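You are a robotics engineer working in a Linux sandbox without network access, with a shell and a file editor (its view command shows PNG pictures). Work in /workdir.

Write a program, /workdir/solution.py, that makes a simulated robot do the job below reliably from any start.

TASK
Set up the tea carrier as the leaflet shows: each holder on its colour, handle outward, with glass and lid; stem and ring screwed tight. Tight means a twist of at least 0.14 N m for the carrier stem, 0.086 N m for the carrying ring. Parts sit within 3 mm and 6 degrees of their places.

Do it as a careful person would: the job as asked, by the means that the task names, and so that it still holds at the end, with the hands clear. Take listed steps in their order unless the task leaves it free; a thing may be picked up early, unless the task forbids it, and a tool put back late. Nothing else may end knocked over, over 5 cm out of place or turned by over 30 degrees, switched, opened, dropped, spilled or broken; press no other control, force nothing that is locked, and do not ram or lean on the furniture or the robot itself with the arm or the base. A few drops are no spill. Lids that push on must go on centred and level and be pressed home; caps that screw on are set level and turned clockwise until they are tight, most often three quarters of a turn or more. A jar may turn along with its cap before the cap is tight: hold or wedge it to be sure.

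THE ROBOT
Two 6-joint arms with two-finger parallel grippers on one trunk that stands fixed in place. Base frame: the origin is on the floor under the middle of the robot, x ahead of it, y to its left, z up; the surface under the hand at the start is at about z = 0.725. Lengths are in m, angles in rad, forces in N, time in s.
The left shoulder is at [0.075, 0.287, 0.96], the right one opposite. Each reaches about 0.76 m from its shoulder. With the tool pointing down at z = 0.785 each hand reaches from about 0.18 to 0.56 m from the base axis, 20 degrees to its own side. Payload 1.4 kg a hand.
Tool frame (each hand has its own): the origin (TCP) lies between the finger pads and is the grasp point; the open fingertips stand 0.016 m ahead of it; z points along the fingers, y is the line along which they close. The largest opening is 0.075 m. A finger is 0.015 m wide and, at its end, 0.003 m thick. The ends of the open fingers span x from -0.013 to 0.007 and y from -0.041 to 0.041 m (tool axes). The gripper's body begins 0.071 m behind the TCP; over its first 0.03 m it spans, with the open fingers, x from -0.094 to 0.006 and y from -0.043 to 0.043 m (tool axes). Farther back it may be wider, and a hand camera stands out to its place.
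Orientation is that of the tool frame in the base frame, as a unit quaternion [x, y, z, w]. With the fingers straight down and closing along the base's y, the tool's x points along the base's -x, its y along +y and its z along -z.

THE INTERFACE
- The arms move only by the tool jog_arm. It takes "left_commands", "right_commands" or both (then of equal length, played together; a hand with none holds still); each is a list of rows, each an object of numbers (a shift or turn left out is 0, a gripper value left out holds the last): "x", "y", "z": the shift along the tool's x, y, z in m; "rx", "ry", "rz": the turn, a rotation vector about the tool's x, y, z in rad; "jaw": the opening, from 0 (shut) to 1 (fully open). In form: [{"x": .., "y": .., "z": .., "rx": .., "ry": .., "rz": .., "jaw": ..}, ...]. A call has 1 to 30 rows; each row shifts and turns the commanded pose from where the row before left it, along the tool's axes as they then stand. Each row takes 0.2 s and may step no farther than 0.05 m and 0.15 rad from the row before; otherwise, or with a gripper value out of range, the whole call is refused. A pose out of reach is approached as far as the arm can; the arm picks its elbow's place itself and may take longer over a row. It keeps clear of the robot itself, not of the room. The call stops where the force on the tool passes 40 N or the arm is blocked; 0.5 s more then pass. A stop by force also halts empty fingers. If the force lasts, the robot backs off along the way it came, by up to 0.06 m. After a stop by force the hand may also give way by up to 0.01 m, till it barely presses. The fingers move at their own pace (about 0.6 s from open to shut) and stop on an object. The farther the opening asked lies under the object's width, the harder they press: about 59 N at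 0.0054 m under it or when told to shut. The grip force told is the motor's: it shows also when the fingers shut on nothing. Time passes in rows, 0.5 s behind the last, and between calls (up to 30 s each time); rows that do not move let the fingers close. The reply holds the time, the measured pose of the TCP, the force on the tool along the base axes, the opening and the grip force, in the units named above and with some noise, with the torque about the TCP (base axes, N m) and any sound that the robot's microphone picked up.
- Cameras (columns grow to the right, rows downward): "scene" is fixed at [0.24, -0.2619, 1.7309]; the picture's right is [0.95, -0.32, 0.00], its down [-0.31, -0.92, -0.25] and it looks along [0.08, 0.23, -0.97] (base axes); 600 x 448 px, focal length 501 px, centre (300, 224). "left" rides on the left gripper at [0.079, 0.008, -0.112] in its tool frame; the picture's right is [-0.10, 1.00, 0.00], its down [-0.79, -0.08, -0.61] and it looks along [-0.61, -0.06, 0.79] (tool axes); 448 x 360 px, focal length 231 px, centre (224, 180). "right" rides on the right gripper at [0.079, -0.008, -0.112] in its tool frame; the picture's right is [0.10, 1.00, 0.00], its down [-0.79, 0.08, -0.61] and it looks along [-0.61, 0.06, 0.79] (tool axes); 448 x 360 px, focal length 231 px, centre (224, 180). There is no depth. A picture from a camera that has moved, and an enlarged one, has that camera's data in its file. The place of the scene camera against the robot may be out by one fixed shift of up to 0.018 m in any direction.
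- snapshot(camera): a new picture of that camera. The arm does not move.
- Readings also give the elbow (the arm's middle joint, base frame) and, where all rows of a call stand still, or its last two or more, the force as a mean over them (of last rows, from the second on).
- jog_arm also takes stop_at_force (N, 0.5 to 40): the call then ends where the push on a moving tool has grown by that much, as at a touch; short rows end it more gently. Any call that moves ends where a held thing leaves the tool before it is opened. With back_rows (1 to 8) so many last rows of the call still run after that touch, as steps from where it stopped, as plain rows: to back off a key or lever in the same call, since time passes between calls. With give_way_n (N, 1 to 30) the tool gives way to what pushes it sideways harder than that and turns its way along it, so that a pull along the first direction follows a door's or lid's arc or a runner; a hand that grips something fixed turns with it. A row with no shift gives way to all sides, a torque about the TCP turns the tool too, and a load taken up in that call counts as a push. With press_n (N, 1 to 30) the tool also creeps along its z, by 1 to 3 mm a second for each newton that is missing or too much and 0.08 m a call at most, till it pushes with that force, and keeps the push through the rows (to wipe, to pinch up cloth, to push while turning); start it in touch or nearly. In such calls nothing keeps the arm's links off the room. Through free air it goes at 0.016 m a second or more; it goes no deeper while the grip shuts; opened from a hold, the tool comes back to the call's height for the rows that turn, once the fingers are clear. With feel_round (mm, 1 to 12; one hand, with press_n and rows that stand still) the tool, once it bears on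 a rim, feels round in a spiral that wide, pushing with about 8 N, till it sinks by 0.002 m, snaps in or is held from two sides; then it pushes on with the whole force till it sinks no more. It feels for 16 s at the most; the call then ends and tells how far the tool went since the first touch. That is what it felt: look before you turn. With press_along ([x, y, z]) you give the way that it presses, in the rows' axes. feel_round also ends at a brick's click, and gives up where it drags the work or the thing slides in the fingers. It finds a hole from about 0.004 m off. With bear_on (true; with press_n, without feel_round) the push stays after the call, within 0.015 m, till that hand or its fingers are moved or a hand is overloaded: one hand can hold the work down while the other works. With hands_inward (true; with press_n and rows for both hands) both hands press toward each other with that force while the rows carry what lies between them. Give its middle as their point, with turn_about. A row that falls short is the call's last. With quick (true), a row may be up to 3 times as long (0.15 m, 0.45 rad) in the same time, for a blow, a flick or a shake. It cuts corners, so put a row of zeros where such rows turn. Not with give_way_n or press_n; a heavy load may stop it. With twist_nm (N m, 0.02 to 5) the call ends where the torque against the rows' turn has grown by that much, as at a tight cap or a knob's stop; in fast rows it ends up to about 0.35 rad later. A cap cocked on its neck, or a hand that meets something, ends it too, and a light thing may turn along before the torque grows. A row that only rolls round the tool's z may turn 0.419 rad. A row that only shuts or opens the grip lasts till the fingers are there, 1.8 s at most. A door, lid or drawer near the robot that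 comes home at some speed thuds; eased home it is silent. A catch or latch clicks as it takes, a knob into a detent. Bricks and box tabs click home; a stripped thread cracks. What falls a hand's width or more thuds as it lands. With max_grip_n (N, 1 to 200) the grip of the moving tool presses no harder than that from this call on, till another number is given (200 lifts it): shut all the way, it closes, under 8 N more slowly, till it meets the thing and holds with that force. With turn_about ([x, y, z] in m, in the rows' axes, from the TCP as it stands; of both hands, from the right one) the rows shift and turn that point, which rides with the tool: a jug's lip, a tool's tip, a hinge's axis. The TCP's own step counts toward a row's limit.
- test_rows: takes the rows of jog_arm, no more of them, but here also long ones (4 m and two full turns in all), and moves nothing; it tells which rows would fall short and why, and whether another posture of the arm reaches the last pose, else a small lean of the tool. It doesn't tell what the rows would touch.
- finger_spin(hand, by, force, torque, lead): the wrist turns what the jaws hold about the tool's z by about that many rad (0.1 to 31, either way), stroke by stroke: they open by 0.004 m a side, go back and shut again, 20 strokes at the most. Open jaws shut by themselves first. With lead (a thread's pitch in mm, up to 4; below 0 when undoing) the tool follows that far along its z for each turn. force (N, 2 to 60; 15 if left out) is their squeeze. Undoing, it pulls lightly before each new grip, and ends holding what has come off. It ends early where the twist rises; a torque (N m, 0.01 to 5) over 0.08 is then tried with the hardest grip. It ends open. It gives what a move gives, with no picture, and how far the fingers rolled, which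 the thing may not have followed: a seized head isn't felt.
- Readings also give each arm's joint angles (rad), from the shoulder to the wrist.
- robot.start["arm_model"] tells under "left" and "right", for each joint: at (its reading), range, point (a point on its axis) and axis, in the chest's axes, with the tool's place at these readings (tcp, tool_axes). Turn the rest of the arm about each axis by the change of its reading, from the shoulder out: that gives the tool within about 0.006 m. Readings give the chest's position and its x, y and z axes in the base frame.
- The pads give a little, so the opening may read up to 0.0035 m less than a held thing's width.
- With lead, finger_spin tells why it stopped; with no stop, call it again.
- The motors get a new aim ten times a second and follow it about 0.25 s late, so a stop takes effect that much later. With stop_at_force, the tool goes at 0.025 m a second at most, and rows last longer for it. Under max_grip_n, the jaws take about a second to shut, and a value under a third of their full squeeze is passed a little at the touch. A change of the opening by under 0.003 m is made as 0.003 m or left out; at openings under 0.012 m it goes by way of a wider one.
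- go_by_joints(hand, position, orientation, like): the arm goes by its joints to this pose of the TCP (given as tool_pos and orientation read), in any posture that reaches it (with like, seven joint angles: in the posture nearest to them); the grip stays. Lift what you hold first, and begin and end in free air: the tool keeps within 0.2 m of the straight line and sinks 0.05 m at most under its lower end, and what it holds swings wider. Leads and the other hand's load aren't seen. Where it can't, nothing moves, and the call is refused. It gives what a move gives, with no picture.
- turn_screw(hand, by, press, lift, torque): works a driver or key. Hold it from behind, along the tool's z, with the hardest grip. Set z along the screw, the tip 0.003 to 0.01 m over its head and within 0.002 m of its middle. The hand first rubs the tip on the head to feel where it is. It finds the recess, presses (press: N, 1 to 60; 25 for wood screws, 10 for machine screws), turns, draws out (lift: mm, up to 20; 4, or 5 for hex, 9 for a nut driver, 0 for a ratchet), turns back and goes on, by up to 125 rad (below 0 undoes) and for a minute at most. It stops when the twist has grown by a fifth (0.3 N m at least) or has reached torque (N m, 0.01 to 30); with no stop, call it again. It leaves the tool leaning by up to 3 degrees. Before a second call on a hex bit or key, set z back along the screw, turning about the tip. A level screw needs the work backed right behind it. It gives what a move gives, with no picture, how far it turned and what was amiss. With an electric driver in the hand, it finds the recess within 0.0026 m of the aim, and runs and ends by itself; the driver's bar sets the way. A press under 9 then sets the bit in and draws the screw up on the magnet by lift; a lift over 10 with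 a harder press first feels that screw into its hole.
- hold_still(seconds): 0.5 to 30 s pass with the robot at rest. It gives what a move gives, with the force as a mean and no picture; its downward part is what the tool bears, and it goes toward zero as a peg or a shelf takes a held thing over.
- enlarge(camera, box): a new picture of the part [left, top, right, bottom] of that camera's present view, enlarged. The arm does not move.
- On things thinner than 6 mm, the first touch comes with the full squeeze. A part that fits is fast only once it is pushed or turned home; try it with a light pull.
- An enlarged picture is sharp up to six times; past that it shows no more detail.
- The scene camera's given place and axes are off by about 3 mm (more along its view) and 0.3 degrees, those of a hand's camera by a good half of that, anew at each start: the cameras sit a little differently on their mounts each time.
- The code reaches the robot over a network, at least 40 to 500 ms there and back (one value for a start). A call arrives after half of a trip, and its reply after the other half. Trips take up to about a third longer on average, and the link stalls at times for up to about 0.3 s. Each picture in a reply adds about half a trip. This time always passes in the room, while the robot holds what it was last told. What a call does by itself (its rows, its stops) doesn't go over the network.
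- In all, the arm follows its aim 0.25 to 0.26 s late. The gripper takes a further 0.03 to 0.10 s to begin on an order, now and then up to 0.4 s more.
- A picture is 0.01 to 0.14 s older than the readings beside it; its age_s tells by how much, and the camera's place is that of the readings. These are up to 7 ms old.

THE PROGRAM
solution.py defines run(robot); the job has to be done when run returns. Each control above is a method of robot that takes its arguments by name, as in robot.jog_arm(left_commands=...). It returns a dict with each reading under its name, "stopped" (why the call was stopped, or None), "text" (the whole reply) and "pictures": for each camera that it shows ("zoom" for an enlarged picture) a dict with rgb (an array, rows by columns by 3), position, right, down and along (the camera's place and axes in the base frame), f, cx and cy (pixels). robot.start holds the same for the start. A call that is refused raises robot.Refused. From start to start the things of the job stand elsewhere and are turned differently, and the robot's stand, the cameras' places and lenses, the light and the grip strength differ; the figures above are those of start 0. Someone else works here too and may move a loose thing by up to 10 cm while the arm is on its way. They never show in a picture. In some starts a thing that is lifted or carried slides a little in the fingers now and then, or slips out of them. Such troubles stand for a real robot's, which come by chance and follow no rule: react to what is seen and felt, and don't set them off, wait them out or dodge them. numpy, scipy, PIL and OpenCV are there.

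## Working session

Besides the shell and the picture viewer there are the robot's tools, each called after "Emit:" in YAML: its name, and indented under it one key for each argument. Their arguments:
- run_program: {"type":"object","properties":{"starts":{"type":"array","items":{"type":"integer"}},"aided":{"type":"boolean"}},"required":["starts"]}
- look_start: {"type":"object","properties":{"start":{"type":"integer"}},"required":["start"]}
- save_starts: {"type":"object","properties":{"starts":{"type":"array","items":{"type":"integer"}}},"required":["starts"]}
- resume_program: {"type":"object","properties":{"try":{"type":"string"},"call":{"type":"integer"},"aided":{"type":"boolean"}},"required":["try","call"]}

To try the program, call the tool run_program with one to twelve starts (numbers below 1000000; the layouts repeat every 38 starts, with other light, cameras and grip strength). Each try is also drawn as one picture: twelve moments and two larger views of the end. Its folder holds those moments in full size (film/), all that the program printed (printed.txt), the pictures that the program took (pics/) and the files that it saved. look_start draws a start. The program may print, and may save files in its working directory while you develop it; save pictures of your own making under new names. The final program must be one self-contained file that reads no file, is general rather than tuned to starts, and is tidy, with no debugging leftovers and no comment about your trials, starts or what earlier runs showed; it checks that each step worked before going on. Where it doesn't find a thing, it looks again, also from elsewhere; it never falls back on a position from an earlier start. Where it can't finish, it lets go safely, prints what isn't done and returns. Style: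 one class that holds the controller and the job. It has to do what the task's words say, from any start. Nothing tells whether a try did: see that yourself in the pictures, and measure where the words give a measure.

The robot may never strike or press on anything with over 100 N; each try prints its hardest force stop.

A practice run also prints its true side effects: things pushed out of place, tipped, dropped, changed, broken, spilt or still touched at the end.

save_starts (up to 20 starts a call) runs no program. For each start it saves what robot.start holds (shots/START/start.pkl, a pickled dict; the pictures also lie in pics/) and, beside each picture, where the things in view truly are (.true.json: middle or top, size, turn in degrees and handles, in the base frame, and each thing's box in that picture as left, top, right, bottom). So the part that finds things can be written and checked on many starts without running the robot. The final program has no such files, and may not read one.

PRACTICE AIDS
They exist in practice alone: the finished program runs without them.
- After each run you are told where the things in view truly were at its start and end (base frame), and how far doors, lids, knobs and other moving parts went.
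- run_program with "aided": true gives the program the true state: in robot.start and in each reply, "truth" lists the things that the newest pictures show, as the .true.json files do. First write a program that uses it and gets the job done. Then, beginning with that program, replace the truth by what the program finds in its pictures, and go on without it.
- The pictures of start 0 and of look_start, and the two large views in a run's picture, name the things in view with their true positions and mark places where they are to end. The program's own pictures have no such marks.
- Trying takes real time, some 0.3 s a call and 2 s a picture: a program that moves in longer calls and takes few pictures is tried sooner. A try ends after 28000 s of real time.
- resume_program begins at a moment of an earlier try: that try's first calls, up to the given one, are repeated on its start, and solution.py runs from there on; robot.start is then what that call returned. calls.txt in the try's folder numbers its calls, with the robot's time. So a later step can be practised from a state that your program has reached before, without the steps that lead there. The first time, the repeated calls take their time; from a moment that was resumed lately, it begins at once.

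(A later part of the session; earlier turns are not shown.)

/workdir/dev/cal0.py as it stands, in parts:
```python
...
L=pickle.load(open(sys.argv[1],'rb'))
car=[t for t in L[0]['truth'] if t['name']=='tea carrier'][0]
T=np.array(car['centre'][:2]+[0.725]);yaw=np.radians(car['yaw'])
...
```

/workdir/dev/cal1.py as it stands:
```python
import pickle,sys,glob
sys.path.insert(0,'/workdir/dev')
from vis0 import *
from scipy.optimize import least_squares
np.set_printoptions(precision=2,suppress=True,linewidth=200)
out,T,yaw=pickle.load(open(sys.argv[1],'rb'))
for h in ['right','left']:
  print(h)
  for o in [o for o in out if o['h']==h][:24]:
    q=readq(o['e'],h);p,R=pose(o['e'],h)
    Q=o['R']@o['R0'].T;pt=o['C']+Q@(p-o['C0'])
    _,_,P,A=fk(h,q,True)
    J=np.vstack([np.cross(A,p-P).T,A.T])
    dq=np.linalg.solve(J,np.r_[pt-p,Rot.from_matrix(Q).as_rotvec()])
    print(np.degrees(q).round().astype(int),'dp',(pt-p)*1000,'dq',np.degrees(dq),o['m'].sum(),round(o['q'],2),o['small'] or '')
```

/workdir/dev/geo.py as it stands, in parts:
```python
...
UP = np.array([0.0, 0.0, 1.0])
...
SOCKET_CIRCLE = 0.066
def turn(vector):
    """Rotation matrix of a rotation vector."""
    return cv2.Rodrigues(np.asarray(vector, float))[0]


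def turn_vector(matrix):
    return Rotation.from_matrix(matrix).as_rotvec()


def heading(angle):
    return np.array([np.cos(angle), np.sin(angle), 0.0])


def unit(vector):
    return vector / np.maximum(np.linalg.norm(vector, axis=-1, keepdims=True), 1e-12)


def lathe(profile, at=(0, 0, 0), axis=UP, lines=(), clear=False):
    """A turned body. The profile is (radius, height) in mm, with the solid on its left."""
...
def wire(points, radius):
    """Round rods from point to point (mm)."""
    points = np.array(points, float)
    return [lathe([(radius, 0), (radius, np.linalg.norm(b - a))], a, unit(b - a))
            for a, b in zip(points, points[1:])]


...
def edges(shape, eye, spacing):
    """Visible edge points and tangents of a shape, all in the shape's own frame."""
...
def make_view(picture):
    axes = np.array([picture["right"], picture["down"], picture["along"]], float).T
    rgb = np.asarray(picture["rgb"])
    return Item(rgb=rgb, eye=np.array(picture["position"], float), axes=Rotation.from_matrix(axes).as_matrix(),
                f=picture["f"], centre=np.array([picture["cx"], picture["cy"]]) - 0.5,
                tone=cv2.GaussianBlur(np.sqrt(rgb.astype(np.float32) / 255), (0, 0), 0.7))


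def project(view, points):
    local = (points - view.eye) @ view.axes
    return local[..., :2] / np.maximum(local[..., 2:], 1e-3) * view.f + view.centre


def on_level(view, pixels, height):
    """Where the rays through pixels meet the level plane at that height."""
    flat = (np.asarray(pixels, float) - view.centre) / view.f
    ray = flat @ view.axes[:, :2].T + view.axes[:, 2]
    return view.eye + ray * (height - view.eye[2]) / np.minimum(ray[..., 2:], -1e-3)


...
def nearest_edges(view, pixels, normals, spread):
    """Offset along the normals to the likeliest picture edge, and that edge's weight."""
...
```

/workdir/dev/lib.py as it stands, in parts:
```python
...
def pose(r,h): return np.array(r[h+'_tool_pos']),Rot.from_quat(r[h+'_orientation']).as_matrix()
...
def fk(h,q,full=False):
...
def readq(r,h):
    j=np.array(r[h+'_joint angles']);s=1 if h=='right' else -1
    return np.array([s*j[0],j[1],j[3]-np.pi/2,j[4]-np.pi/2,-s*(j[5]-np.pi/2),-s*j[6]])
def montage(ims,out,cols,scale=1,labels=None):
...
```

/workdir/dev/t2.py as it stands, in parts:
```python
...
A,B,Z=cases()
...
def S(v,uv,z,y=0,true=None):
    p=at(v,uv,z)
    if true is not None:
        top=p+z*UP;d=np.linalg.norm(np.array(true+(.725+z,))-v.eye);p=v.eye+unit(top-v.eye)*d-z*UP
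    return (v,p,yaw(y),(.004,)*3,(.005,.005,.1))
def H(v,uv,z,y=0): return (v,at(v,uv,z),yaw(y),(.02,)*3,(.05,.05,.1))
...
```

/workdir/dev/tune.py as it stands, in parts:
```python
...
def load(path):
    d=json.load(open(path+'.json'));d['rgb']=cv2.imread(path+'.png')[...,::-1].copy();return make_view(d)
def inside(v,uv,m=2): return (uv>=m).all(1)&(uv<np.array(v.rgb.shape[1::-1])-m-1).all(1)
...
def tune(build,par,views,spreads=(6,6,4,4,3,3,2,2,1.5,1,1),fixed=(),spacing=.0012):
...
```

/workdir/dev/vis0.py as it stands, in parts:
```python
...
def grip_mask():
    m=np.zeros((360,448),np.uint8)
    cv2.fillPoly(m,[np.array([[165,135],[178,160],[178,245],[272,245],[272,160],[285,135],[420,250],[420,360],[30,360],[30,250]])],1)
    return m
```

View /workdir/dev/m.png

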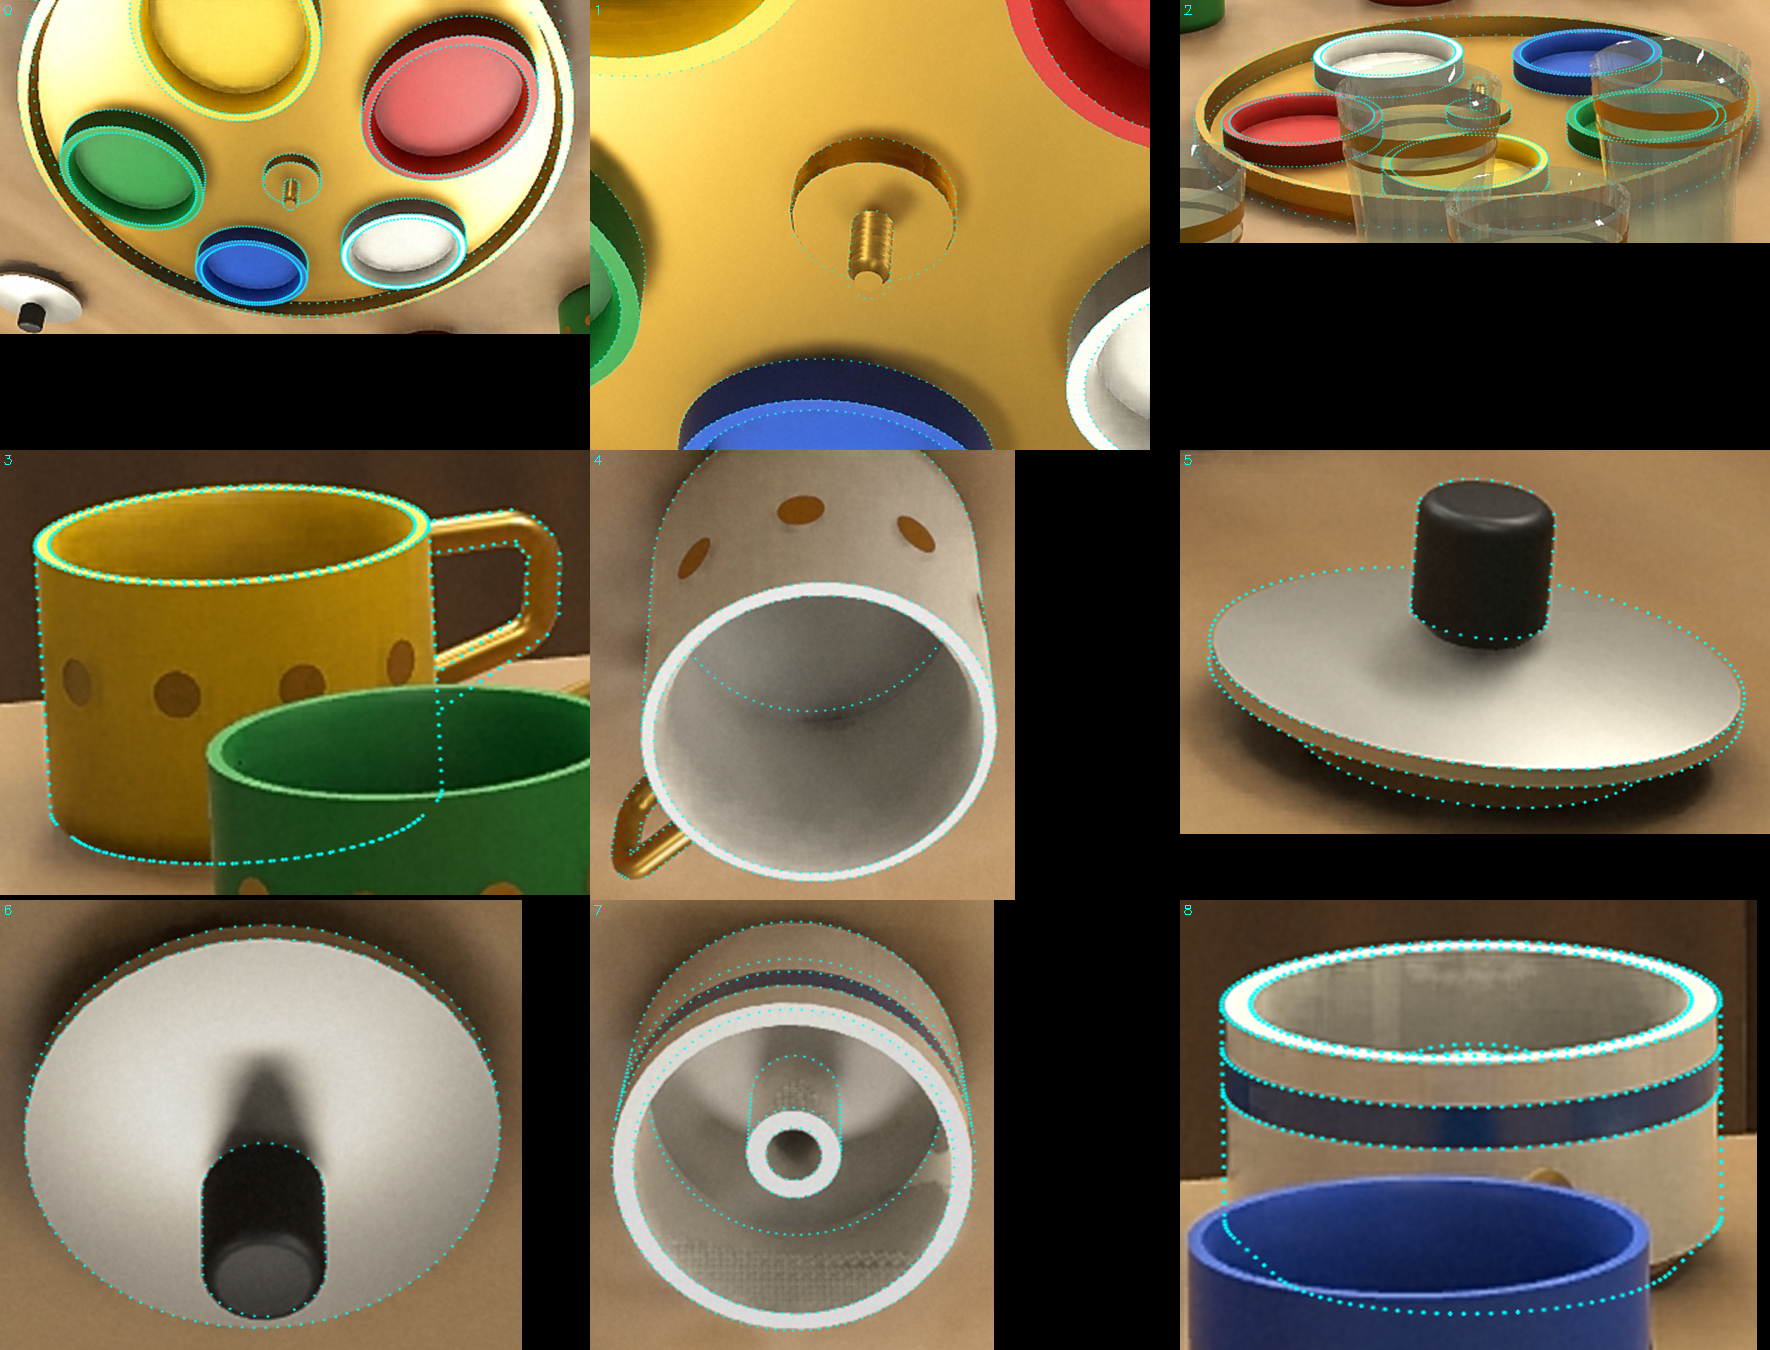

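```bash
cd /workdir/dev; cat > t3.py <<'E'
exec(open('t2.py').read().split('ims=[]')[0])
ims=[]
def tray(R,R0,Ri,zr,zf,rb,zb,zs,rs,rt,c,ro,ri,zk,zq):
    return [lathe([(0,0),(R0,0),(R,zr),(Ri,zr),(Ri+R0-R,zf),(rb,zf),(rb,zb),(rs,zb),(rs,zs-1),(rt,zs),(0,zs)])]+[lathe([(ro,zf-1),(ro,zf),(ro,zk),(ri,zk),(ri,zq),(0,zq)],c*heading(k*.4*np.pi),lines=(1,)) for k in range(5)]
ims+=tune(tray,dict(R=104,R0=103,Ri=101,zr=13,zf=4,rb=12,zb=8.2,zs=18,rs=3,rt=2,c=66,ro=29,ri=26,zk=12,zq=4.3),[S(Z(11),(302,252),.018,180,(.4,-.145)),H(B[11],(225,143),.018,181),H(B[9],(223,222),.018,181),S(B[22],(304,208),.018,181,(.438,.044))],fixed=('zq','zf'),spacing=.002,spreads=(4,3,3,2,2,1.5,1,1))[1:4:2]
def glass(r0,r1,z1,ra,za,rb,zb,rc,zc,rd,zd,r,ri):
    return [lathe([(0,0),(r0,0),(r1,z1),(ra,za),(rb,zb),(rc,zc),(rd,zd),(r,78),(ri,78),(ri-1,74)],lines=(3,4,5,6),clear=True)]
ims+=tune(glass,dict(r0=20.5,r1=21,z1=40,ra=23.5,za=56,rb=23.7,zb=57.3,rc=24.2,zc=61.5,rd=24.8,zd=67,r=25.5,ri=23.5),[S(A[10],(300,78),.078,0,(.394,-.228)),H(B[7],(222,205),.078),S(B[22],(480,185),.078,0,(.462,-.127)),S(Z(13),(250,305),.078,0,(.318,-.366))],spreads=(4,4,3,3,2,2,1.5,1,1))[:2]
def cover(rp,z1,r,z2,z3,rk,h,rh):
    return [lathe([(0,0),(rp,0),(rp,z1),(r,z1),(r,z2),(rk,z3),(rk,h),(rh,h),(rh,0)])]
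ims+=tune(cover,dict(rp=23.5,z1=4,r=28,z2=7,z3=8,rk=9.5,h=20,rh=4.5),[S(A[3],(335,260),.02),S(A[4],(348,110),.02),H(B[19],(237,190),.02),S(Z(9),(111,147),.02)],fixed=('r',))[0:3:2]
def stem(rf,zf,r1,z1,rr,z2,z3,rc,rt,z4,h):
    return [lathe([(0,0),(rf,0),(rf,zf),(r1,z1),(rr,z1),(rr,z2),(rc,z2),(rc,z3),(rt,z3),(rt,z4),(3,z4+1.5),(3,h-1),(2,h),(0,h)])]
p=np.array([.5047,-.190,.7285])
ims+=tune(stem,dict(rf=10,zf=27,r1=7,z1=31,rr=5.5,z2=104,z3=116.5,rc=14.5,rt=4,z4=159,h=173),[(A[i],p,np.eye(3),(.0003,)*3,(.01,.01,.1)) for i in (3,4,5,6)])[1:3]
def ring(r,h,rh,rl,rw,zc):
    return [lathe([(rh,8),(rh,0),(r,0),(r,h),(0,h)]),lathe([(rl+rw*np.cos(a),rw*np.sin(a)) for a in np.linspace(0,13*np.pi/6,14)],(0,0,zc),(0,1,0))]
def RS(v,uv,uv2):
    a=on_level(v,uv,.737);b=on_level(v,uv2,.731);z=unit(b-a);x=unit(np.cross(UP,z));return (v,a,np.c_[x,np.cross(z,x),z],(.002,.002,.001),(.1,.1,.1))
ims+=tune(ring,dict(r=12,h=16,rh=3.8,rl=15.5,rw=2.5,zc=32),[RS(Z(13),(268,74),(244,152)),RS(A[7],(281,242),(343,218))],spreads=(8,6,6,4,4,3,3,2,2,1.5,1,1))
montage(ims,'/workdir/dev/m.png',4,0.8)
E
python3 t3.py
```

```text
{'R': 103.41, 'R0': 101.48, 'Ri': 100.3, 'zr': 11.97, 'zf': 4.0, 'rb': 11.8, 'zb': 8.22, 'zs': 17.47, 'rs': 2.95, 'rt': 1.81, 'c': 65.67, 'ro': 28.83, 'ri': 25.96, 'zk': 11.95, 'zq': 4.3}
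   [ 403.52 -138.87  728.09] [  0.01   0.07 179.95]
   [437.98  44.9  726.26] [  -0.73    0.35 -177.64]
   [438.19  44.76 726.09] [  -0.82    0.12 -177.71]
   [440.12  46.83 723.66] [   0.     -0.11 -178.5 ]
{'r0': 19.12, 'r1': 20.68, 'z1': 40.35, 'ra': 23.07, 'za': 58.2, 'rb': 23.15, 'zb': 58.25, 'rc': 23.05, 'zc': 59.93, 'rd': 23.82, 'zd': 64.17, 'r': 25.13, 'ri': 25.13}
   [ 396.75 -228.4   725.37] [ 0.   -0.02 -0.  ]
   [ 393.74 -228.32  714.07] [0.35 0.87 0.02]
   [ 463.41 -127.83  725.35] [ 0.05  0.01 -0.  ]
   [ 322.4  -359.81  723.21] [ 0.01 -0.    0.  ]
{'rp': 25.71, 'z1': 4.8, 'r': 28.0, 'z2': 7.95, 'z3': 7.98, 'rk': 9.8, 'h': 19.79, 'rh': 4.24}
   [719.53 330.78 725.44] [ 0.03 -0.02 -0.  ]
   [719.56 330.78 725.43] [ 0.03 -0.02 -0.  ]
   [713.71 334.68 723.49] [1.98 1.15 0.  ]
   [681.74 148.2  725.44] [ 0.   -0.01 -0.  ]
{'rf': 9.72, 'zf': 27.16, 'r1': 6.77, 'z1': 30.5, 'rr': 5.54, 'z2': 103.93, 'z3': 117.21, 'rc': 14.36, 'rt': 4.06, 'z4': 158.63, 'h': 173.0}
   [ 504.71 -190.    728.5 ] [0.01 0.06 0.  ]
   [ 504.71 -190.    728.5 ] [0.02 0.06 0.  ]
   [ 504.76 -190.02  728.5 ] [0.02 0.05 0.  ]
   [ 504.75 -190.02  728.5 ] [ 0.05  0.12 -0.  ]
{'r': 11.13, 'h': 10.78, 'rh': 3.1, 'rl': 15.9, 'rw': 1.38, 'zc': 32.96}
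   [ 419.03 -422.51  736.97] [  54.23 -106.76  -85.77]
   [ 577.9  -227.47  737.16] [ 49.88 108.73  89.35]
```

View /workdir/dev/m.png

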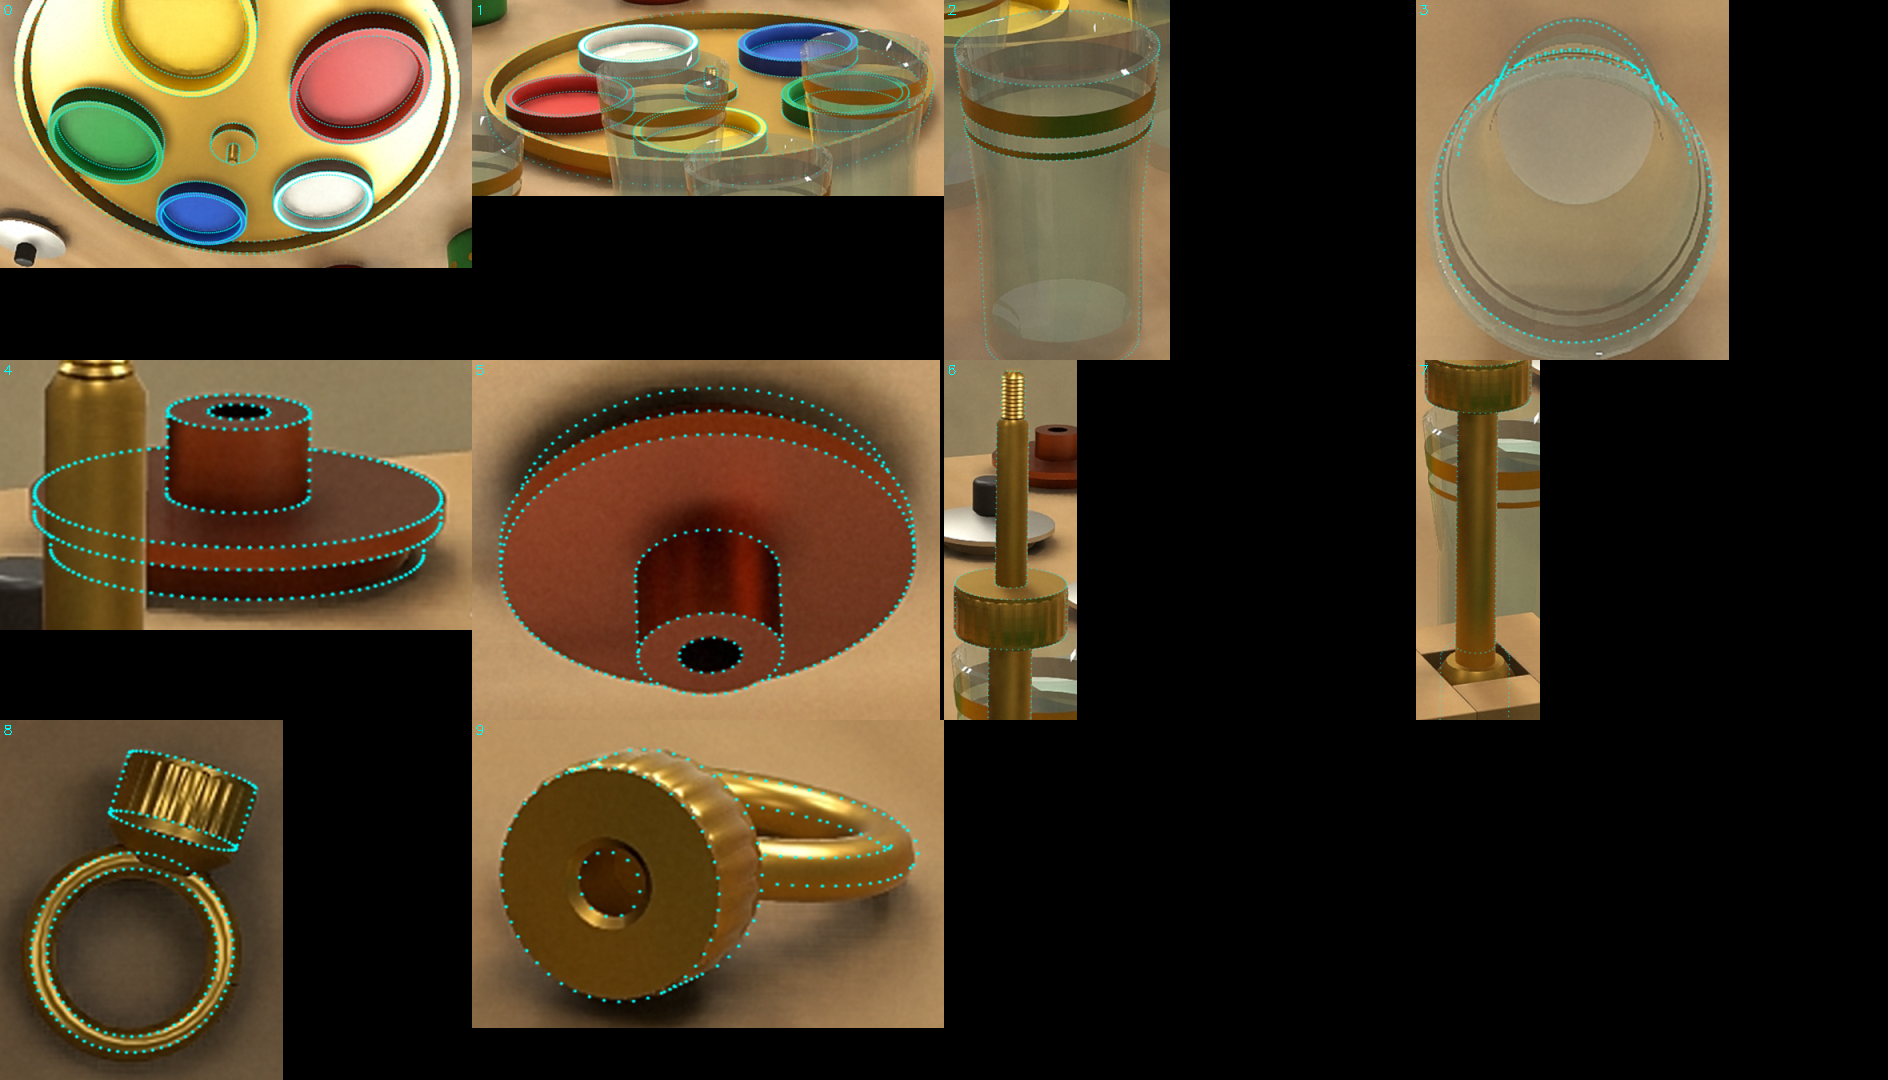

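```bash
cd /workdir/dev; cat > shapes.py <<'E'
from geo import *
SOCKET = [(29, 3), (29, 4), (29, 12), (26, 12), (26, 4.3), (0, 4.3)]
LOOP = [(16 + 2.9 * np.cos(a), 2.9 * np.sin(a)) for a in np.linspace(0, 13 * np.pi / 6, 14)]
SHAPES = {
    "tray": [lathe([(0, 0), (102, 0), (103.9, 12), (100.8, 12), (99, 4), (11.9, 4), (11.9, 8.2), (3, 8.2), (3, 16.6), (1.9, 17.6), (0, 17.6)])]
    + [lathe(SOCKET, 1000 * SOCKET_CIRCLE * heading(k * 0.4 * np.pi), lines=(1,)) for k in range(5)],
    "holder": [lathe([(0, 0), (22.3, 0), (24, 1.7), (24, 36), (22.2, 36), (22.2, 2), (0, 2)])]
    + wire([(24, 0, 32), (37, 0, 32), (40, 0, 28.5), (39.5, 0, 19.5), (24, 0, 11.3)], 2),
    "glass": [lathe([(0, 0), (19.3, 0), (20.7, 40), (23.1, 58.3), (23.3, 59.9), (23.9, 64.1), (24.5, 69), (25.3, 78), (23.3, 78), (17.5, 6), (0, 6)], lines=(3, 4, 5, 6), clear=True)],
    "lid": [lathe([(0, 0), (18, 0), (19, 6.2), (27, 6.2), (27, 8.2), (17, 11.2), (6.9, 13.5), (6.9, 25.5), (5.4, 27), (0, 27)])],
    "bowl": [lathe([(0, 0), (24, 0), (28, 4), (28, 20.1), (28, 25), (28, 30), (24.9, 30), (24.9, 4), (7.5, 4), (7.5, 23.1), (4.4, 23.1), (4.4, 0)], lines=(3, 4))],
    "cover": [lathe([(0, 0), (23, 0), (24, 4.8), (28, 4.8), (28, 8), (9.8, 8), (9.8, 19.9), (4.3, 19.9), (4.3, 0)])],
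    "stem": [lathe([(0, 0), (9.8, 0), (9.8, 27), (6.8, 30.5), (5.5, 30.5), (5.5, 104), (14.4, 104), (14.4, 117), (4, 117), (4, 158.6), (3, 160), (3, 172), (2, 173), (0, 173)])],
    "ring": [lathe([(3.2, 8), (3.2, 1), (4.2, 0), (11.2, 0), (11.2, 12), (7, 17), (0, 17)]), lathe(LOOP, (0, 0, 33), (0, 1, 0))],
}
E
cat > cal2.py <<'E'
import sys
from tune import *
from lib import *
from vis0 import grip_mask
L=pickle.load(open(sys.argv[1],'rb'));old,T,yaw=pickle.load(open(sys.argv[1].replace('log','cal'),'rb'))
GM=grip_mask();things=[]
for t in L[0]['truth']:
    k={'tea carrier':'tray','tea lid':'lid'}.get(t['name'],'holder' if 'holder' in t['name'] else None)
    if not k: continue
    R=turn(np.radians(t['yaw']-(90 if k=='tray' else 0))*UP);p=np.array(t['centre'][:2]+[.725])
    things.append([k,p,R])
print([t[1] for t in things])
V=[]
for e,o in zip(L[1:],old):
    v=make_view(e['pic']);v.C0,v.R0=v.eye.copy(),v.axes.copy();v.h=e['cam'];v.r=e['r'];v.small=e.get('small');v.cmd=e['cmd'][v.h];v.q=readq(v.r,v.h)
    dq=np.radians({'right':[-1.3,1.4,-1.5,2.3,2.5,3.0],'left':[-.3,1,-1.5,2.3,2.7,-1.8]}[v.h])
    p0,R0=fk(v.h,v.q);p1,R1=fk(v.h,v.q+dq);Q=R1@R0.T;v.eye=p1+Q@(v.C0-p0);v.axes=Q@v.R0;V.append(v)
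def observe(v,s):
    O=[]
    for j,(k,p,R) in enumerate(things):
        d=np.linalg.norm(p-v.eye);u=project(v,p)
        if (abs(u-v.centre)>[330,290]).any() or d>.55: continue
        P,Tn=edges(SHAPES[k][:1] if k=='holder' else SHAPES[k],(v.eye-p)@R,d/v.f*3);X=P@R.T+p;uv=project(v,X);n=unit(project(v,X+1e-4*Tn@R.T)-uv)[:,::-1]*[-1,1]
        m=inside(v,uv);ui=uv[m].round().astype(int);m[m]=GM[ui[:,1],ui[:,0]]==0
        if m.sum()<10: continue
        dd,w=nearest_edges(v,uv[m],n[m],s);O.append((j,X[m]-p,uv[m]+dd[:,None]*n[m],n[m],w))
    return O
def step(v,s):
    O=observe(v,s);X=np.vstack([o[1]+things[o[0]][1] for o in O]);tg,n,w=[np.concatenate([o[i] for o in O]) for i in(2,3,4)]
    C,R=v.eye,v.axes
    def f(x):
        v.eye=C+x[:3];v.axes=turn(x[3:])@R;r=((project(v,X)-tg)*n).sum(1);return np.r_[r/np.sqrt(1+(r/s*2)**2)*w,x*[300,300,300,100,100,100]]
    S=least_squares(f,np.zeros(6),x_scale=[.001]*3+[.004]*3,max_nfev=8);v.res=f(S.x)[:-6];v.O=O;v.H=S.jac.T@S.jac
for v in V:
    for s in(4,3,3,2,2,1.5,1.5,1,1): step(v,s)
for it in range(4):
    for j,t in enumerate(things[1:],1):
        obs=[(v,o) for v in V for o in v.O if o[0]==j]
        if obs: t[1]=t[1]+np.r_[least_squares(lambda x:np.concatenate([((project(v,o[1]+t[1]+np.r_[x,0])-o[2])*o[3]).sum(1)*o[4] for v,o in obs]),np.zeros(2),loss='cauchy',f_scale=.5,x_scale=.001).x,0]
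    for v in V: step(v,1.2 if it else 2);step(v,1)
print([t[1]*1000 for t in things]);print(np.array([np.median(abs(v.res)) for v in V]))
pickle.dump([dict(h=v.h,C0=v.C0,R0=v.R0,C=v.eye,R=v.axes,e=v.r,H=v.H,small=v.small,cmd=v.cmd,m=np.ones(len(v.res)),q=np.median(abs(v.res))) for v in V],open(sys.argv[1].replace('log','cal2'),'wb'))
E
python3 cal2.py ../runs/006_start10/log.pkl | tail -n +2 | cut -c1-900; sed -i 's/^out,T,yaw=/out=/' cal1.py;  python3 cal1.py ../runs/006_start10/cal2.pkl
```

```text
[array([412., -39., 725.]), array([416.21, 108.48, 725.  ]), array([600.15, 144.07, 725.  ]), array([310.13, 222.26, 725.  ]), array([580.2 ,  57.49, 725.  ]), array([316.44, 126.75, 725.  ]), array([ 571.14, -120.58,  725.  ]), array([510.2 , 139.77, 725.  ]), array([ 556.2 , -205.35,  725.  ]), array([403.06, 218.12, 725.  ]), array([ 745.53, -298.8 ,  725.  ])]
[0.27 0.28 0.26 0.24 0.27 0.26 0.24 0.25 0.29 0.24 0.27 0.26 0.26 0.23 0.21 0.28 0.26 0.28 0.21 0.23 0.28 0.22 0.23 0.24 0.25 0.25 0.26 0.24 0.23 0.24 0.24 0.24 0.27 0.24 0.26 0.23 0.25 0.24 0.2
 0.29 0.25 0.21 0.21 0.27 0.27 0.28 0.28 0.28 0.2  0.26 0.26 0.25 0.27 0.27 0.23 0.24 0.23 0.24 0.22 0.22 0.25 0.21 0.22 0.24 0.26 0.27 0.26 0.25 0.21 0.25 0.24 0.22 0.27 0.22 0.25 0.2  0.25 0.26
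 0.26 0.25 0.22 0.24 0.24 0.24 0.22 0.23 0.24 0.23 0.24 0.24 0.2  0.21 0.22 0.24 0.28 0.28 0.23 0.22 0.26 0.21 0.25 0.24 0.23 0.28 0.24 0.26 0.23 0.23]
right
[ 25 -14  28 -38  12  12] dp [ 1.89  1.2  -0.54] dq [-0.92  3.16 -2.75  2.6   2.19  2.37] 1071.0 0.27 
[ 43  12  -3 -20 -12 -60] dp [  7.95 -10.39   3.14] dq [-4.4   3.58 -5.43  4.87  5.5   5.99] 1240.0 0.28 
[ 29  37 -39 -10  15  44] dp [-2.35 -4.77 -4.12] dq [-1.02  0.03  0.88  0.8   2.17  2.92] 971.0 0.26 
[ 25  27 -10 -17   2 -47] dp [-5.06 -3.34 -1.17] dq [-1.02  0.42  0.21  0.96  2.47  2.94] 1266.0 0.24 
[ 32  19 -18  -9   2   0] dp [-3.91 -7.77 -4.6 ] dq [-1.63 -0.52  1.88  0.17  2.66  3.27] 1043.0 0.27 
[ 32  19 -17 -10   2   0] dp [-4.46 -7.6  -5.16] dq [-1.59 -0.72  2.28 -0.1   2.75  3.44] 1098.0 0.26 True
[ 62  30 -12 -21 -27 -68] dp [ -0.12 -15.07  -6.84] dq [-2.08 -0.13  1.43  0.68  2.92  3.9 ] 1355.0 0.24 
[ 28  44 -24 -29 -10 -57] dp [-3.7  -8.94 -2.61] dq [-1.76  0.85 -0.89  1.96  3.29  3.62] 791.0 0.25 
[ 28  16   7 -44  17  46] dp [-3.72 -1.03 -5.12] dq [-0.36  0.51  0.27  0.8   1.47  1.97] 1121.0 0.29 
[ 37  30 -28 -11  -7 -35] dp [ -4.25 -10.82  -3.74] dq [-1.82 -0.68  1.96  0.33  3.02  3.57] 1284.0 0.24 
[ 41  64 -51 -10  -6  -7] dp [  4.15 -13.81   1.76] dq [-2.75  3.38 -6.49  5.86  4.18  4.5 ] 1339.0 0.27 
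[ 41  64 -52 -10  -6  -7] dp [  3.86 -13.92   2.18] dq [-2.74  2.76 -5.45  5.2   4.21  4.53] 1353.0 0.26 True
[ 43  12  10 -32 -16 -68] dp [  3.66 -11.4    2.16] dq [-4.1   1.99 -3.36  3.83  5.33  5.89] 1319.0 0.26 
[ 26  21   6 -48   1  -2] dp [-2.17 -7.84 -4.44] dq [-1.82  0.95 -0.66  1.9   3.36  3.84] 1308.0 0.23 
[ 41  43 -24 -21  -4  39] dp [  2.97 -11.61  -4.85] dq [-2.38  0.49 -0.04  1.3   3.34  4.14] 1240.0 0.21 
[ 50  31   0 -32 -15  65] dp [ 2.84 -4.61 -8.92] dq [-1.39  2.76 -2.61  2.94  1.88  2.38] 1178.0 0.28 
[ 50  46 -20 -23 -10  50] dp [  8.99 -12.49  -0.01] dq [-3.45  1.99 -4.11  4.96  4.61  5.47] 1247.0 0.26 
[ 50  45 -18 -23 -10  50] dp [  8.78 -12.98  -0.3 ] dq [-3.61  1.72 -3.61  4.6   4.85  5.83] 1171.0 0.28 True
[ 36  57 -44 -14  -8 -41] dp [-0.15 -8.41 -2.64] dq [-1.63  3.65 -5.78  5.1   2.9   3.49] 1268.0 0.21 
[ 33  41 -14 -30  -6  -7] dp [-0.96 -9.53 -2.35] dq [-1.95  1.2  -1.33  2.37  3.24  3.83] 1297.0 0.23 
[ 49  19   9 -43 -11 -10] dp [  5.79 -10.73  -1.56] dq [-3.12  2.32 -3.34  4.31  4.25  4.59] 1476.0 0.28 
[ 51  52 -35 -15 -19 -81] dp [ -0.32 -11.84  -5.78] dq [-1.79  1.23 -0.89  1.96  2.6   3.54] 1372.0 0.22 
[ 52  34 -12 -25  -4  69] dp [ 9.27 -2.06 -1.67] dq [-2.15  5.27 -8.51  7.91  2.87  4.44] 1029.0 0.23 
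[ 52  35 -14 -24  -4  70] dp [ 8.57 -8.09 -4.27] dq [-3.2   2.61 -4.11  4.43  4.52  4.39] 1047.0 0.24 True
left
[-54  36 -16 -29  24  85] dp [ 2.42  5.49 -3.61] dq [-0.66  1.46 -1.43  1.75  3.51 -1.3 ] 1407.0 0.23 
[-32  42 -37 -13  -6  -4] dp [-2.87  2.31 -3.19] dq [-1.38  0.18  0.25  0.6   3.67 -0.41] 1316.0 0.24 
[-55  26  15 -49   2 -72] dp [4.19 2.99 3.28] dq [-0.57  2.19 -3.74  4.39  3.16  0.8 ] 1002.0 0.23 
[-61  32 -10 -28  21  56] dp [ 4.26  5.85 -3.42] dq [-0.72  1.8  -1.61  2.05  3.87 -0.9 ] 1380.0 0.24 
[-38  56 -41 -32 -12 -40] dp [ 1.08  4.99 -4.04] dq [-0.56  1.81 -2.79  2.82  3.02 -1.46] 1038.0 0.22 
[-39  56 -39 -32 -12 -40] dp [ 2.39  7.19 -4.71] dq [-0.29  1.72 -2.47  2.65  3.03 -1.54] 1050.0 0.22 True
[-48  -6  22 -36   8  37] dp [ 2.51  5.84 -0.85] dq [-1.07  1.43 -1.55  2.2   3.61 -1.12] 1223.0 0.25 
[-54  44 -32 -12   8 -71] dp [ 7.75  7.01 -1.14] dq [ 0.37  0.79 -0.39  0.79  2.53 -1.97] 1246.0 0.21 
[-54  36 -22 -12   2 -71] dp [ 5.43  1.71 -0.38] dq [-0.9   2.59 -3.14  2.78  4.03 -0.71] 986.0 0.22 
[-43  14  17 -57   4  -4] dp [ 1.    5.21 -3.49] dq [-0.8   1.01 -0.7   1.36  3.05 -1.49] 1374.0 0.24 
[-63  25  -7 -34  16  25] dp [ 4.06  7.16 -4.24] dq [-0.64  1.05 -0.34  1.19  3.62 -1.47] 1242.0 0.26 
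[-63  26 -10 -33  16  25] dp [ 3.69  7.25 -3.91] dq [-0.65  0.93 -0.27  1.19  3.55 -1.54] 1199.0 0.27 True
[-38  40 -20 -41  -4  11] dp [ 0.4   5.41 -4.27] dq [-0.62  1.26 -1.7   2.27  2.99 -1.43] 1032.0 0.26 
[-34  17  12 -55   2  16] dp [-1.7   3.75 -4.66] dq [-1.11  0.65 -0.22  0.96  3.19 -1.05] 1252.0 0.25 
[-39  43 -12 -34  -7  67] dp [ 1.23  5.55 -5.22] dq [-0.79  1.43 -2.23  2.55  3.87 -0.93] 1257.0 0.21 
[-47  -7  24 -43   4  -5] dp [ 1.34  5.5  -5.14] dq [-1.33  0.68  0.42  0.32  3.91 -0.72] 1129.0 0.25 
[-32  39 -15 -25  -5  48] dp [2.97 7.21 0.99] dq [-0.08  2.26 -4.23  4.25  2.45 -2.52] 1642.0 0.24 
[-32  39 -15 -24  -5  49] dp [ 1.21  4.28 -2.28] dq [-0.86  1.63 -2.67  2.68  3.51 -0.82] 1645.0 0.22 True
[-54   7  22 -57   5  -2] dp [8.35 5.09 1.34] dq [ 0.23  2.69 -4.16  4.66  2.35 -1.93] 1180.0 0.27 
[-39  42 -21 -34 -13 -43] dp [ 2.25  5.79 -3.66] dq [-0.42  1.44 -1.89  2.34  2.86 -1.62] 1081.0 0.22 
[-52  36  -6 -30   6 -64] dp [11.45  7.33  3.82] dq [ 1.32  2.28 -4.18  4.36  1.17 -2.83] 1184.0 0.25 
[-48  42 -29 -31  -8 -46] dp [ 3.4   5.48 -3.73] dq [-0.35  1.95 -2.73  3.    2.81 -1.85] 831.0 0.2 
[-47  23  -7 -38   8  22] dp [ 0.26  5.64 -4.77] dq [-0.89  0.76 -0.24  1.09  3.36 -1.28] 1061.0 0.25 
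[-47  21  -5 -38   8  22] dp [-0.26  5.03 -4.76] dq [-1.03  0.77 -0.22  1.04  3.41 -1.26] 1103.0 0.26 True
```

```bash
cd /workdir/dev; sed -i "s/p=np.array(t\['centre'\]\[:2\]+\[.725\])/p=np.array(t['centre'][:2]+[.725])-(R[:,0]*.0087 if k=='holder' else 0)/" cal2.py; python3 cal2.py ../runs/006_start10/log.pkl | head -2 | cut -c1-700;  python3 cal1.py ../runs/006_start10/cal2.pkl | awk 'NR%2==0' ; cat > cal3.py <<'E'
import sys
from tune import *
from lib import *
out=pickle.load(open(sys.argv[1],'rb'))
def grav(h,q):
    p,R,P,A=fk(h,q,True)
    cs=[(1,(P[1]+P[2])/2,1.4),(2,(P[2]+P[3])/2,1.0),(3,(P[3]+P[4])/2,.45),(4,P[4],.4),(5,p+R@[-.044,0,-.09],.7)]
    return np.array([sum(m*9.8*A[j]@np.cross(c-P[j],[0,0,-1]) for k,c,m in cs if k>=j) for j in range(6)])
for h in ['right','left']:
    O=[o for o in out if o['h']==h];prev=None
    for o in O:
        o['q']=readq(o['e'],h);o['g']=grav(h,o['q']);o['mv']=np.zeros(6) if prev is None else np.clip((o['q']-prev)/.01,-1,1);prev=o['q']
        p,R=pose(o['e'],h);o['p']=p;Q=o['R']@o['R0'].T;o['dp']=o['C']+Q@(p-o['C0'])-p;o['dr']=turn_vector(Q);o['Rt']=R
    def model(o,x,use):
        dq=x[:6].copy()
        if 'g' in use: dq+=x[6:12]*o['g']
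        if 'b' in use: dq+=x[12:18]*o['mv']
        if 's' in use: dq+=x[27:33]*np.sin(o['q'])+x[33:39]*(np.cos(o['q'])-1)
        if 't' in use: dq+=x[39:45]*np.tanh(o['g']/.05)
        p0,R0=fk(h,o['q']);p1,R1=fk(h,o['q']+dq);dp=p1-p0;dr=turn_vector(R1@R0.T)
        if 'w' in use: dp=dp+x[18:21]+np.cross(x[21:24],o['p']-[.4,0,.73]);dr=dr+x[21:24]
        if 'c' in use: dp=dp+o['Rt']@x[24:27];dr=dr+o['Rt']@x[45:48]
        return np.r_[o['dp']-dp,o['dr']-dr]
    for use in ['','w','wc','wcg','wcb','wcs','wct','wcgb','wcgbs']:
        x=least_squares(lambda x:np.r_[np.concatenate([model(o,x,use)*[1e3,1e3,1e3,300,300,300] for o in O]),x*20],np.zeros(48),loss='soft_l1',max_nfev=15).x
        E=np.array([model(o,x,use) for o in O]);print(h,use,'mm',1.48*np.median(abs(E[:,:3]),0)*1000,'deg',1.48*np.degrees(np.median(abs(E[:,3:]),0)))
        if use in('wc','wcgb'): print('   off',np.degrees(x[:6]),'g',np.degrees(x[6:12]),'b',np.degrees(x[12:18]),'\n   w',x[18:21]*1e3,np.degrees(x[21:24]),'c',x[24:27]*1e3,np.degrees(x[45:48]))
E
python3 cal3.py ../runs/006_start10/cal2.pkl
```

```text
[array([ 0.41, -0.04,  0.72]), array([0.42, 0.11, 0.72]), array([0.6 , 0.14, 0.72]), array([0.31, 0.22, 0.72]), array([0.58, 0.06, 0.72]), array([0.32, 0.13, 0.72]), array([ 0.57, -0.12,  0.72]), array([0.51, 0.14, 0.72]), array([ 0.56, -0.2 ,  0.72]), array([0.4 , 0.21, 0.72]), array([ 0.75, -0.3 ,  0.72])]
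[array([412., -39., 725.]), array([422.87, 109.07, 725.  ]), array([600.87, 144.12, 725.  ]), array([306.92, 218.82, 725.  ]), array([580.51,  57.35, 725.  ]), array([317.98, 133.32, 725.  ]), array([ 571.31, -120.88,  725.  ]), array([512.49, 140.14, 725.  ]), array([ 556.25, -205.65,  725.  ]), array([400.08, 212.67, 725.  ]), array([ 745.98, -299.74,  725.  ])]
[ 25 -14  28 -38  12  12] dp [ 1.72  1.14 -0.52] dq [-0.93  3.09 -2.69  2.58  2.18  2.28] 1065.0 0.29 
[ 29  37 -39 -10  15  44] dp [  2.14 -11.79  -4.82] dq [-2.8   0.4   0.49  1.27  4.24  4.33] 964.0 0.26 
[ 32  19 -18  -9   2   0] dp [-3.56 -6.59 -4.48] dq [-1.44 -0.09  1.29  0.52  2.47  2.97] 1044.0 0.27 
[ 62  30 -12 -21 -27 -68] dp [ -0.53 -15.89  -6.15] dq [-2.12 -0.5   1.82  0.46  3.04  4.29] 1347.0 0.27 
[ 28  16   7 -44  17  46] dp [-2.05  0.36 -2.44] dq [-0.07  1.41 -1.7   2.51  0.95  2.06] 1111.0 0.33 
[ 41  64 -51 -10  -6  -7] dp [ 1.87 -9.29 -0.34] dq [-1.71  4.78 -8.58  7.03  2.56  2.8 ] 1315.0 0.28 
[ 43  12  10 -32 -16 -68] dp [ 1.75 -8.01 -1.96] dq [-2.81  2.35 -2.84  3.22  3.83  4.52] 1322.0 0.3 
[ 41  43 -24 -21  -4  39] dp [  2.7  -11.93  -4.75] dq [-2.39  0.21  0.4   1.    3.34  4.09] 1239.0 0.21 
[ 50  46 -20 -23 -10  50] dp [  9.   -12.52   0.12] dq [-3.48  1.91 -4.04  4.88  4.66  5.36] 1218.0 0.27 
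[ 36  57 -44 -14  -8 -41] dp [-2.06 -9.55 -1.22] dq [-1.57  1.08 -1.4   2.31  2.81  3.44] 1260.0 0.25 
[ 49  19   9 -43 -11 -10] dp [ 3.08 -6.53 -8.44] dq [-1.75  2.76 -2.17  2.58  2.37  2.78] 1494.0 0.29 
[ 52  34 -12 -25  -4  69] dp [ 8.46 -7.2  -4.4 ] dq [-3.01  3.19 -4.86  5.01  4.11  4.  ] 1027.0 0.29 
left
[-32  42 -37 -13  -6  -4] dp [-0.64  1.83 -2.14] dq [-1.28  1.7  -2.55  2.42  3.59 -0.74] 1335.0 0.24 
[-61  32 -10 -28  21  56] dp [ 4.08  5.78 -3.41] dq [-0.78  1.82 -1.64  2.08  3.95 -0.97] 1375.0 0.26 
[-39  56 -39 -32 -12 -40] dp [ 2.31  7.22 -4.65] dq [-0.3   1.63 -2.31  2.55  3.05 -1.54] 1050.0 0.22 True
[-54  44 -32 -12   8 -71] dp [7.28 4.09 0.2 ] dq [-0.11  2.16 -2.86  2.5   3.16 -1.47] 1245.0 0.24 
[-43  14  17 -57   4  -4] dp [ 1.43  5.54 -2.67] dq [-0.67  1.09 -1.04  1.77  2.9  -1.66] 1374.0 0.25 
[-63  26 -10 -33  16  25] dp [ 3.62  6.97 -3.71] dq [-0.69  1.08 -0.54  1.41  3.59 -1.59] 1202.0 0.28 True
[-34  17  12 -55   2  16] dp [-1.1   3.46 -2.94] dq [-1.14  1.03 -1.25  2.03  3.25 -1.18] 1253.0 0.26 
[-47  -7  24 -43   4  -5] dp [ 3.82  7.03 -1.06] dq [-0.49  1.26 -1.18  1.9   3.07 -1.75] 1119.0 0.26 
[-32  39 -15 -24  -5  49] dp [ 1.02  4.54 -2.76] dq [-0.83  1.41 -2.2   2.27  3.47 -0.88] 1635.0 0.24 True
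[-39  42 -21 -34 -13 -43] dp [ 2.08  5.73 -3.62] dq [-0.46  1.36 -1.77  2.25  2.92 -1.6 ] 1081.0 0.22 
[-48  42 -29 -31  -8 -46] dp [ 3.21  5.57 -3.77] dq [-0.37  1.81 -2.47  2.82  2.83 -1.85] 829.0 0.21 
[-47  21  -5 -38   8  22] dp [-0.08  3.56 -4.22] dq [-1.25  1.33 -1.17  1.75  3.68 -1.19] 1110.0 0.26 True
right  mm [2.94 3.55 1.83] deg [0.42 0.58 0.34]
right w mm [2.32 2.18 1.77] deg [0.33 0.55 0.23]
right wc mm [2.06 2.18 1.58] deg [0.37 0.49 0.22]
   off [-1.    0.03 -0.27  2.61  3.42  1.85] g [ 0.  0. -0. -0.  0. -0.] b [-0. -0. -0.  0. -0.  0.] 
   w [10.26 -4.71 -3.5 ] [-0.47 -0.32 -0.39] c [ 1.83 -1.78  1.07] [-0.15 -0.12 -1.3 ]
right wcg mm [1.58 1.91 1.79] deg [0.41 0.41 0.23]
right wcb mm [2.04 1.86 1.65] deg [0.3 0.4 0.2]
right wcs mm [1.86 1.82 1.55] deg [0.4  0.4  0.29]
right wct mm [1.7  1.86 1.69] deg [0.39 0.44 0.24]
right wcgb mm [2.4  1.26 1.41] deg [0.46 0.39 0.23]
   off [-0.81  0.43 -0.05  1.19  3.23  1.56] g [-0.   -0.03  0.14  0.55 -0.04  0.  ] b [-0.1   0.   -0.04  0.02 -0.01 -0.06] 
   w [ 9.63 -6.04  3.82] [-0.44 -0.2  -0.51] c [ 2.09 -2.02  3.26] [-0.17  0.03 -1.5 ]
right wcgbs mm [1.94 1.47 1.61] deg [0.37 0.41 0.16]
left  mm [1.79 1.99 1.83] deg [0.3  0.33 0.24]
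left w mm [1.51 1.42 0.72] deg [0.24 0.23 0.17]
left wc mm [1.1  1.33 1.03] deg [0.19 0.4  0.17]
   off [-0.26  0.46  0.53  0.62  1.75 -0.5 ] g [-0.  0. -0. -0. -0. -0.] b [-0. -0.  0. -0.  0. -0.] 
   w [6.48 1.66 3.07] [ 1.25 -0.64 -0.4 ] c [ 1.82  0.58 -0.6 ] [-0.23 -0.16  0.5 ]
left wcg mm [1.18 1.03 1.01] deg [0.2  0.21 0.18]
left wcb mm [0.77 0.94 0.8 ] deg [0.22 0.24 0.09]
left wcs mm [0.96 1.07 0.95] deg [0.22 0.26 0.17]
left wct mm [1.05 1.11 0.91] deg [0.19 0.21 0.16]
left wcgb mm [1.09 1.19 1.14] deg [0.92 0.5  0.13]
   off [-0.21  0.08  0.05  0.24  1.7  -0.61] g [-0.    0.04  0.26  0.1  -0.07 -0.  ] b [-0.13 -0.07 -0.05 -0.07  0.05 -0.05] 
   w [ 9.02 -0.57  5.69] [ 1.22 -0.84 -0.34] c [ 1.19  0.57 -2.29] [-0.62 -0.19  0.62]
left wcgbs mm [0.87 1.12 1.12] deg [0.21 0.43 0.1 ]
```

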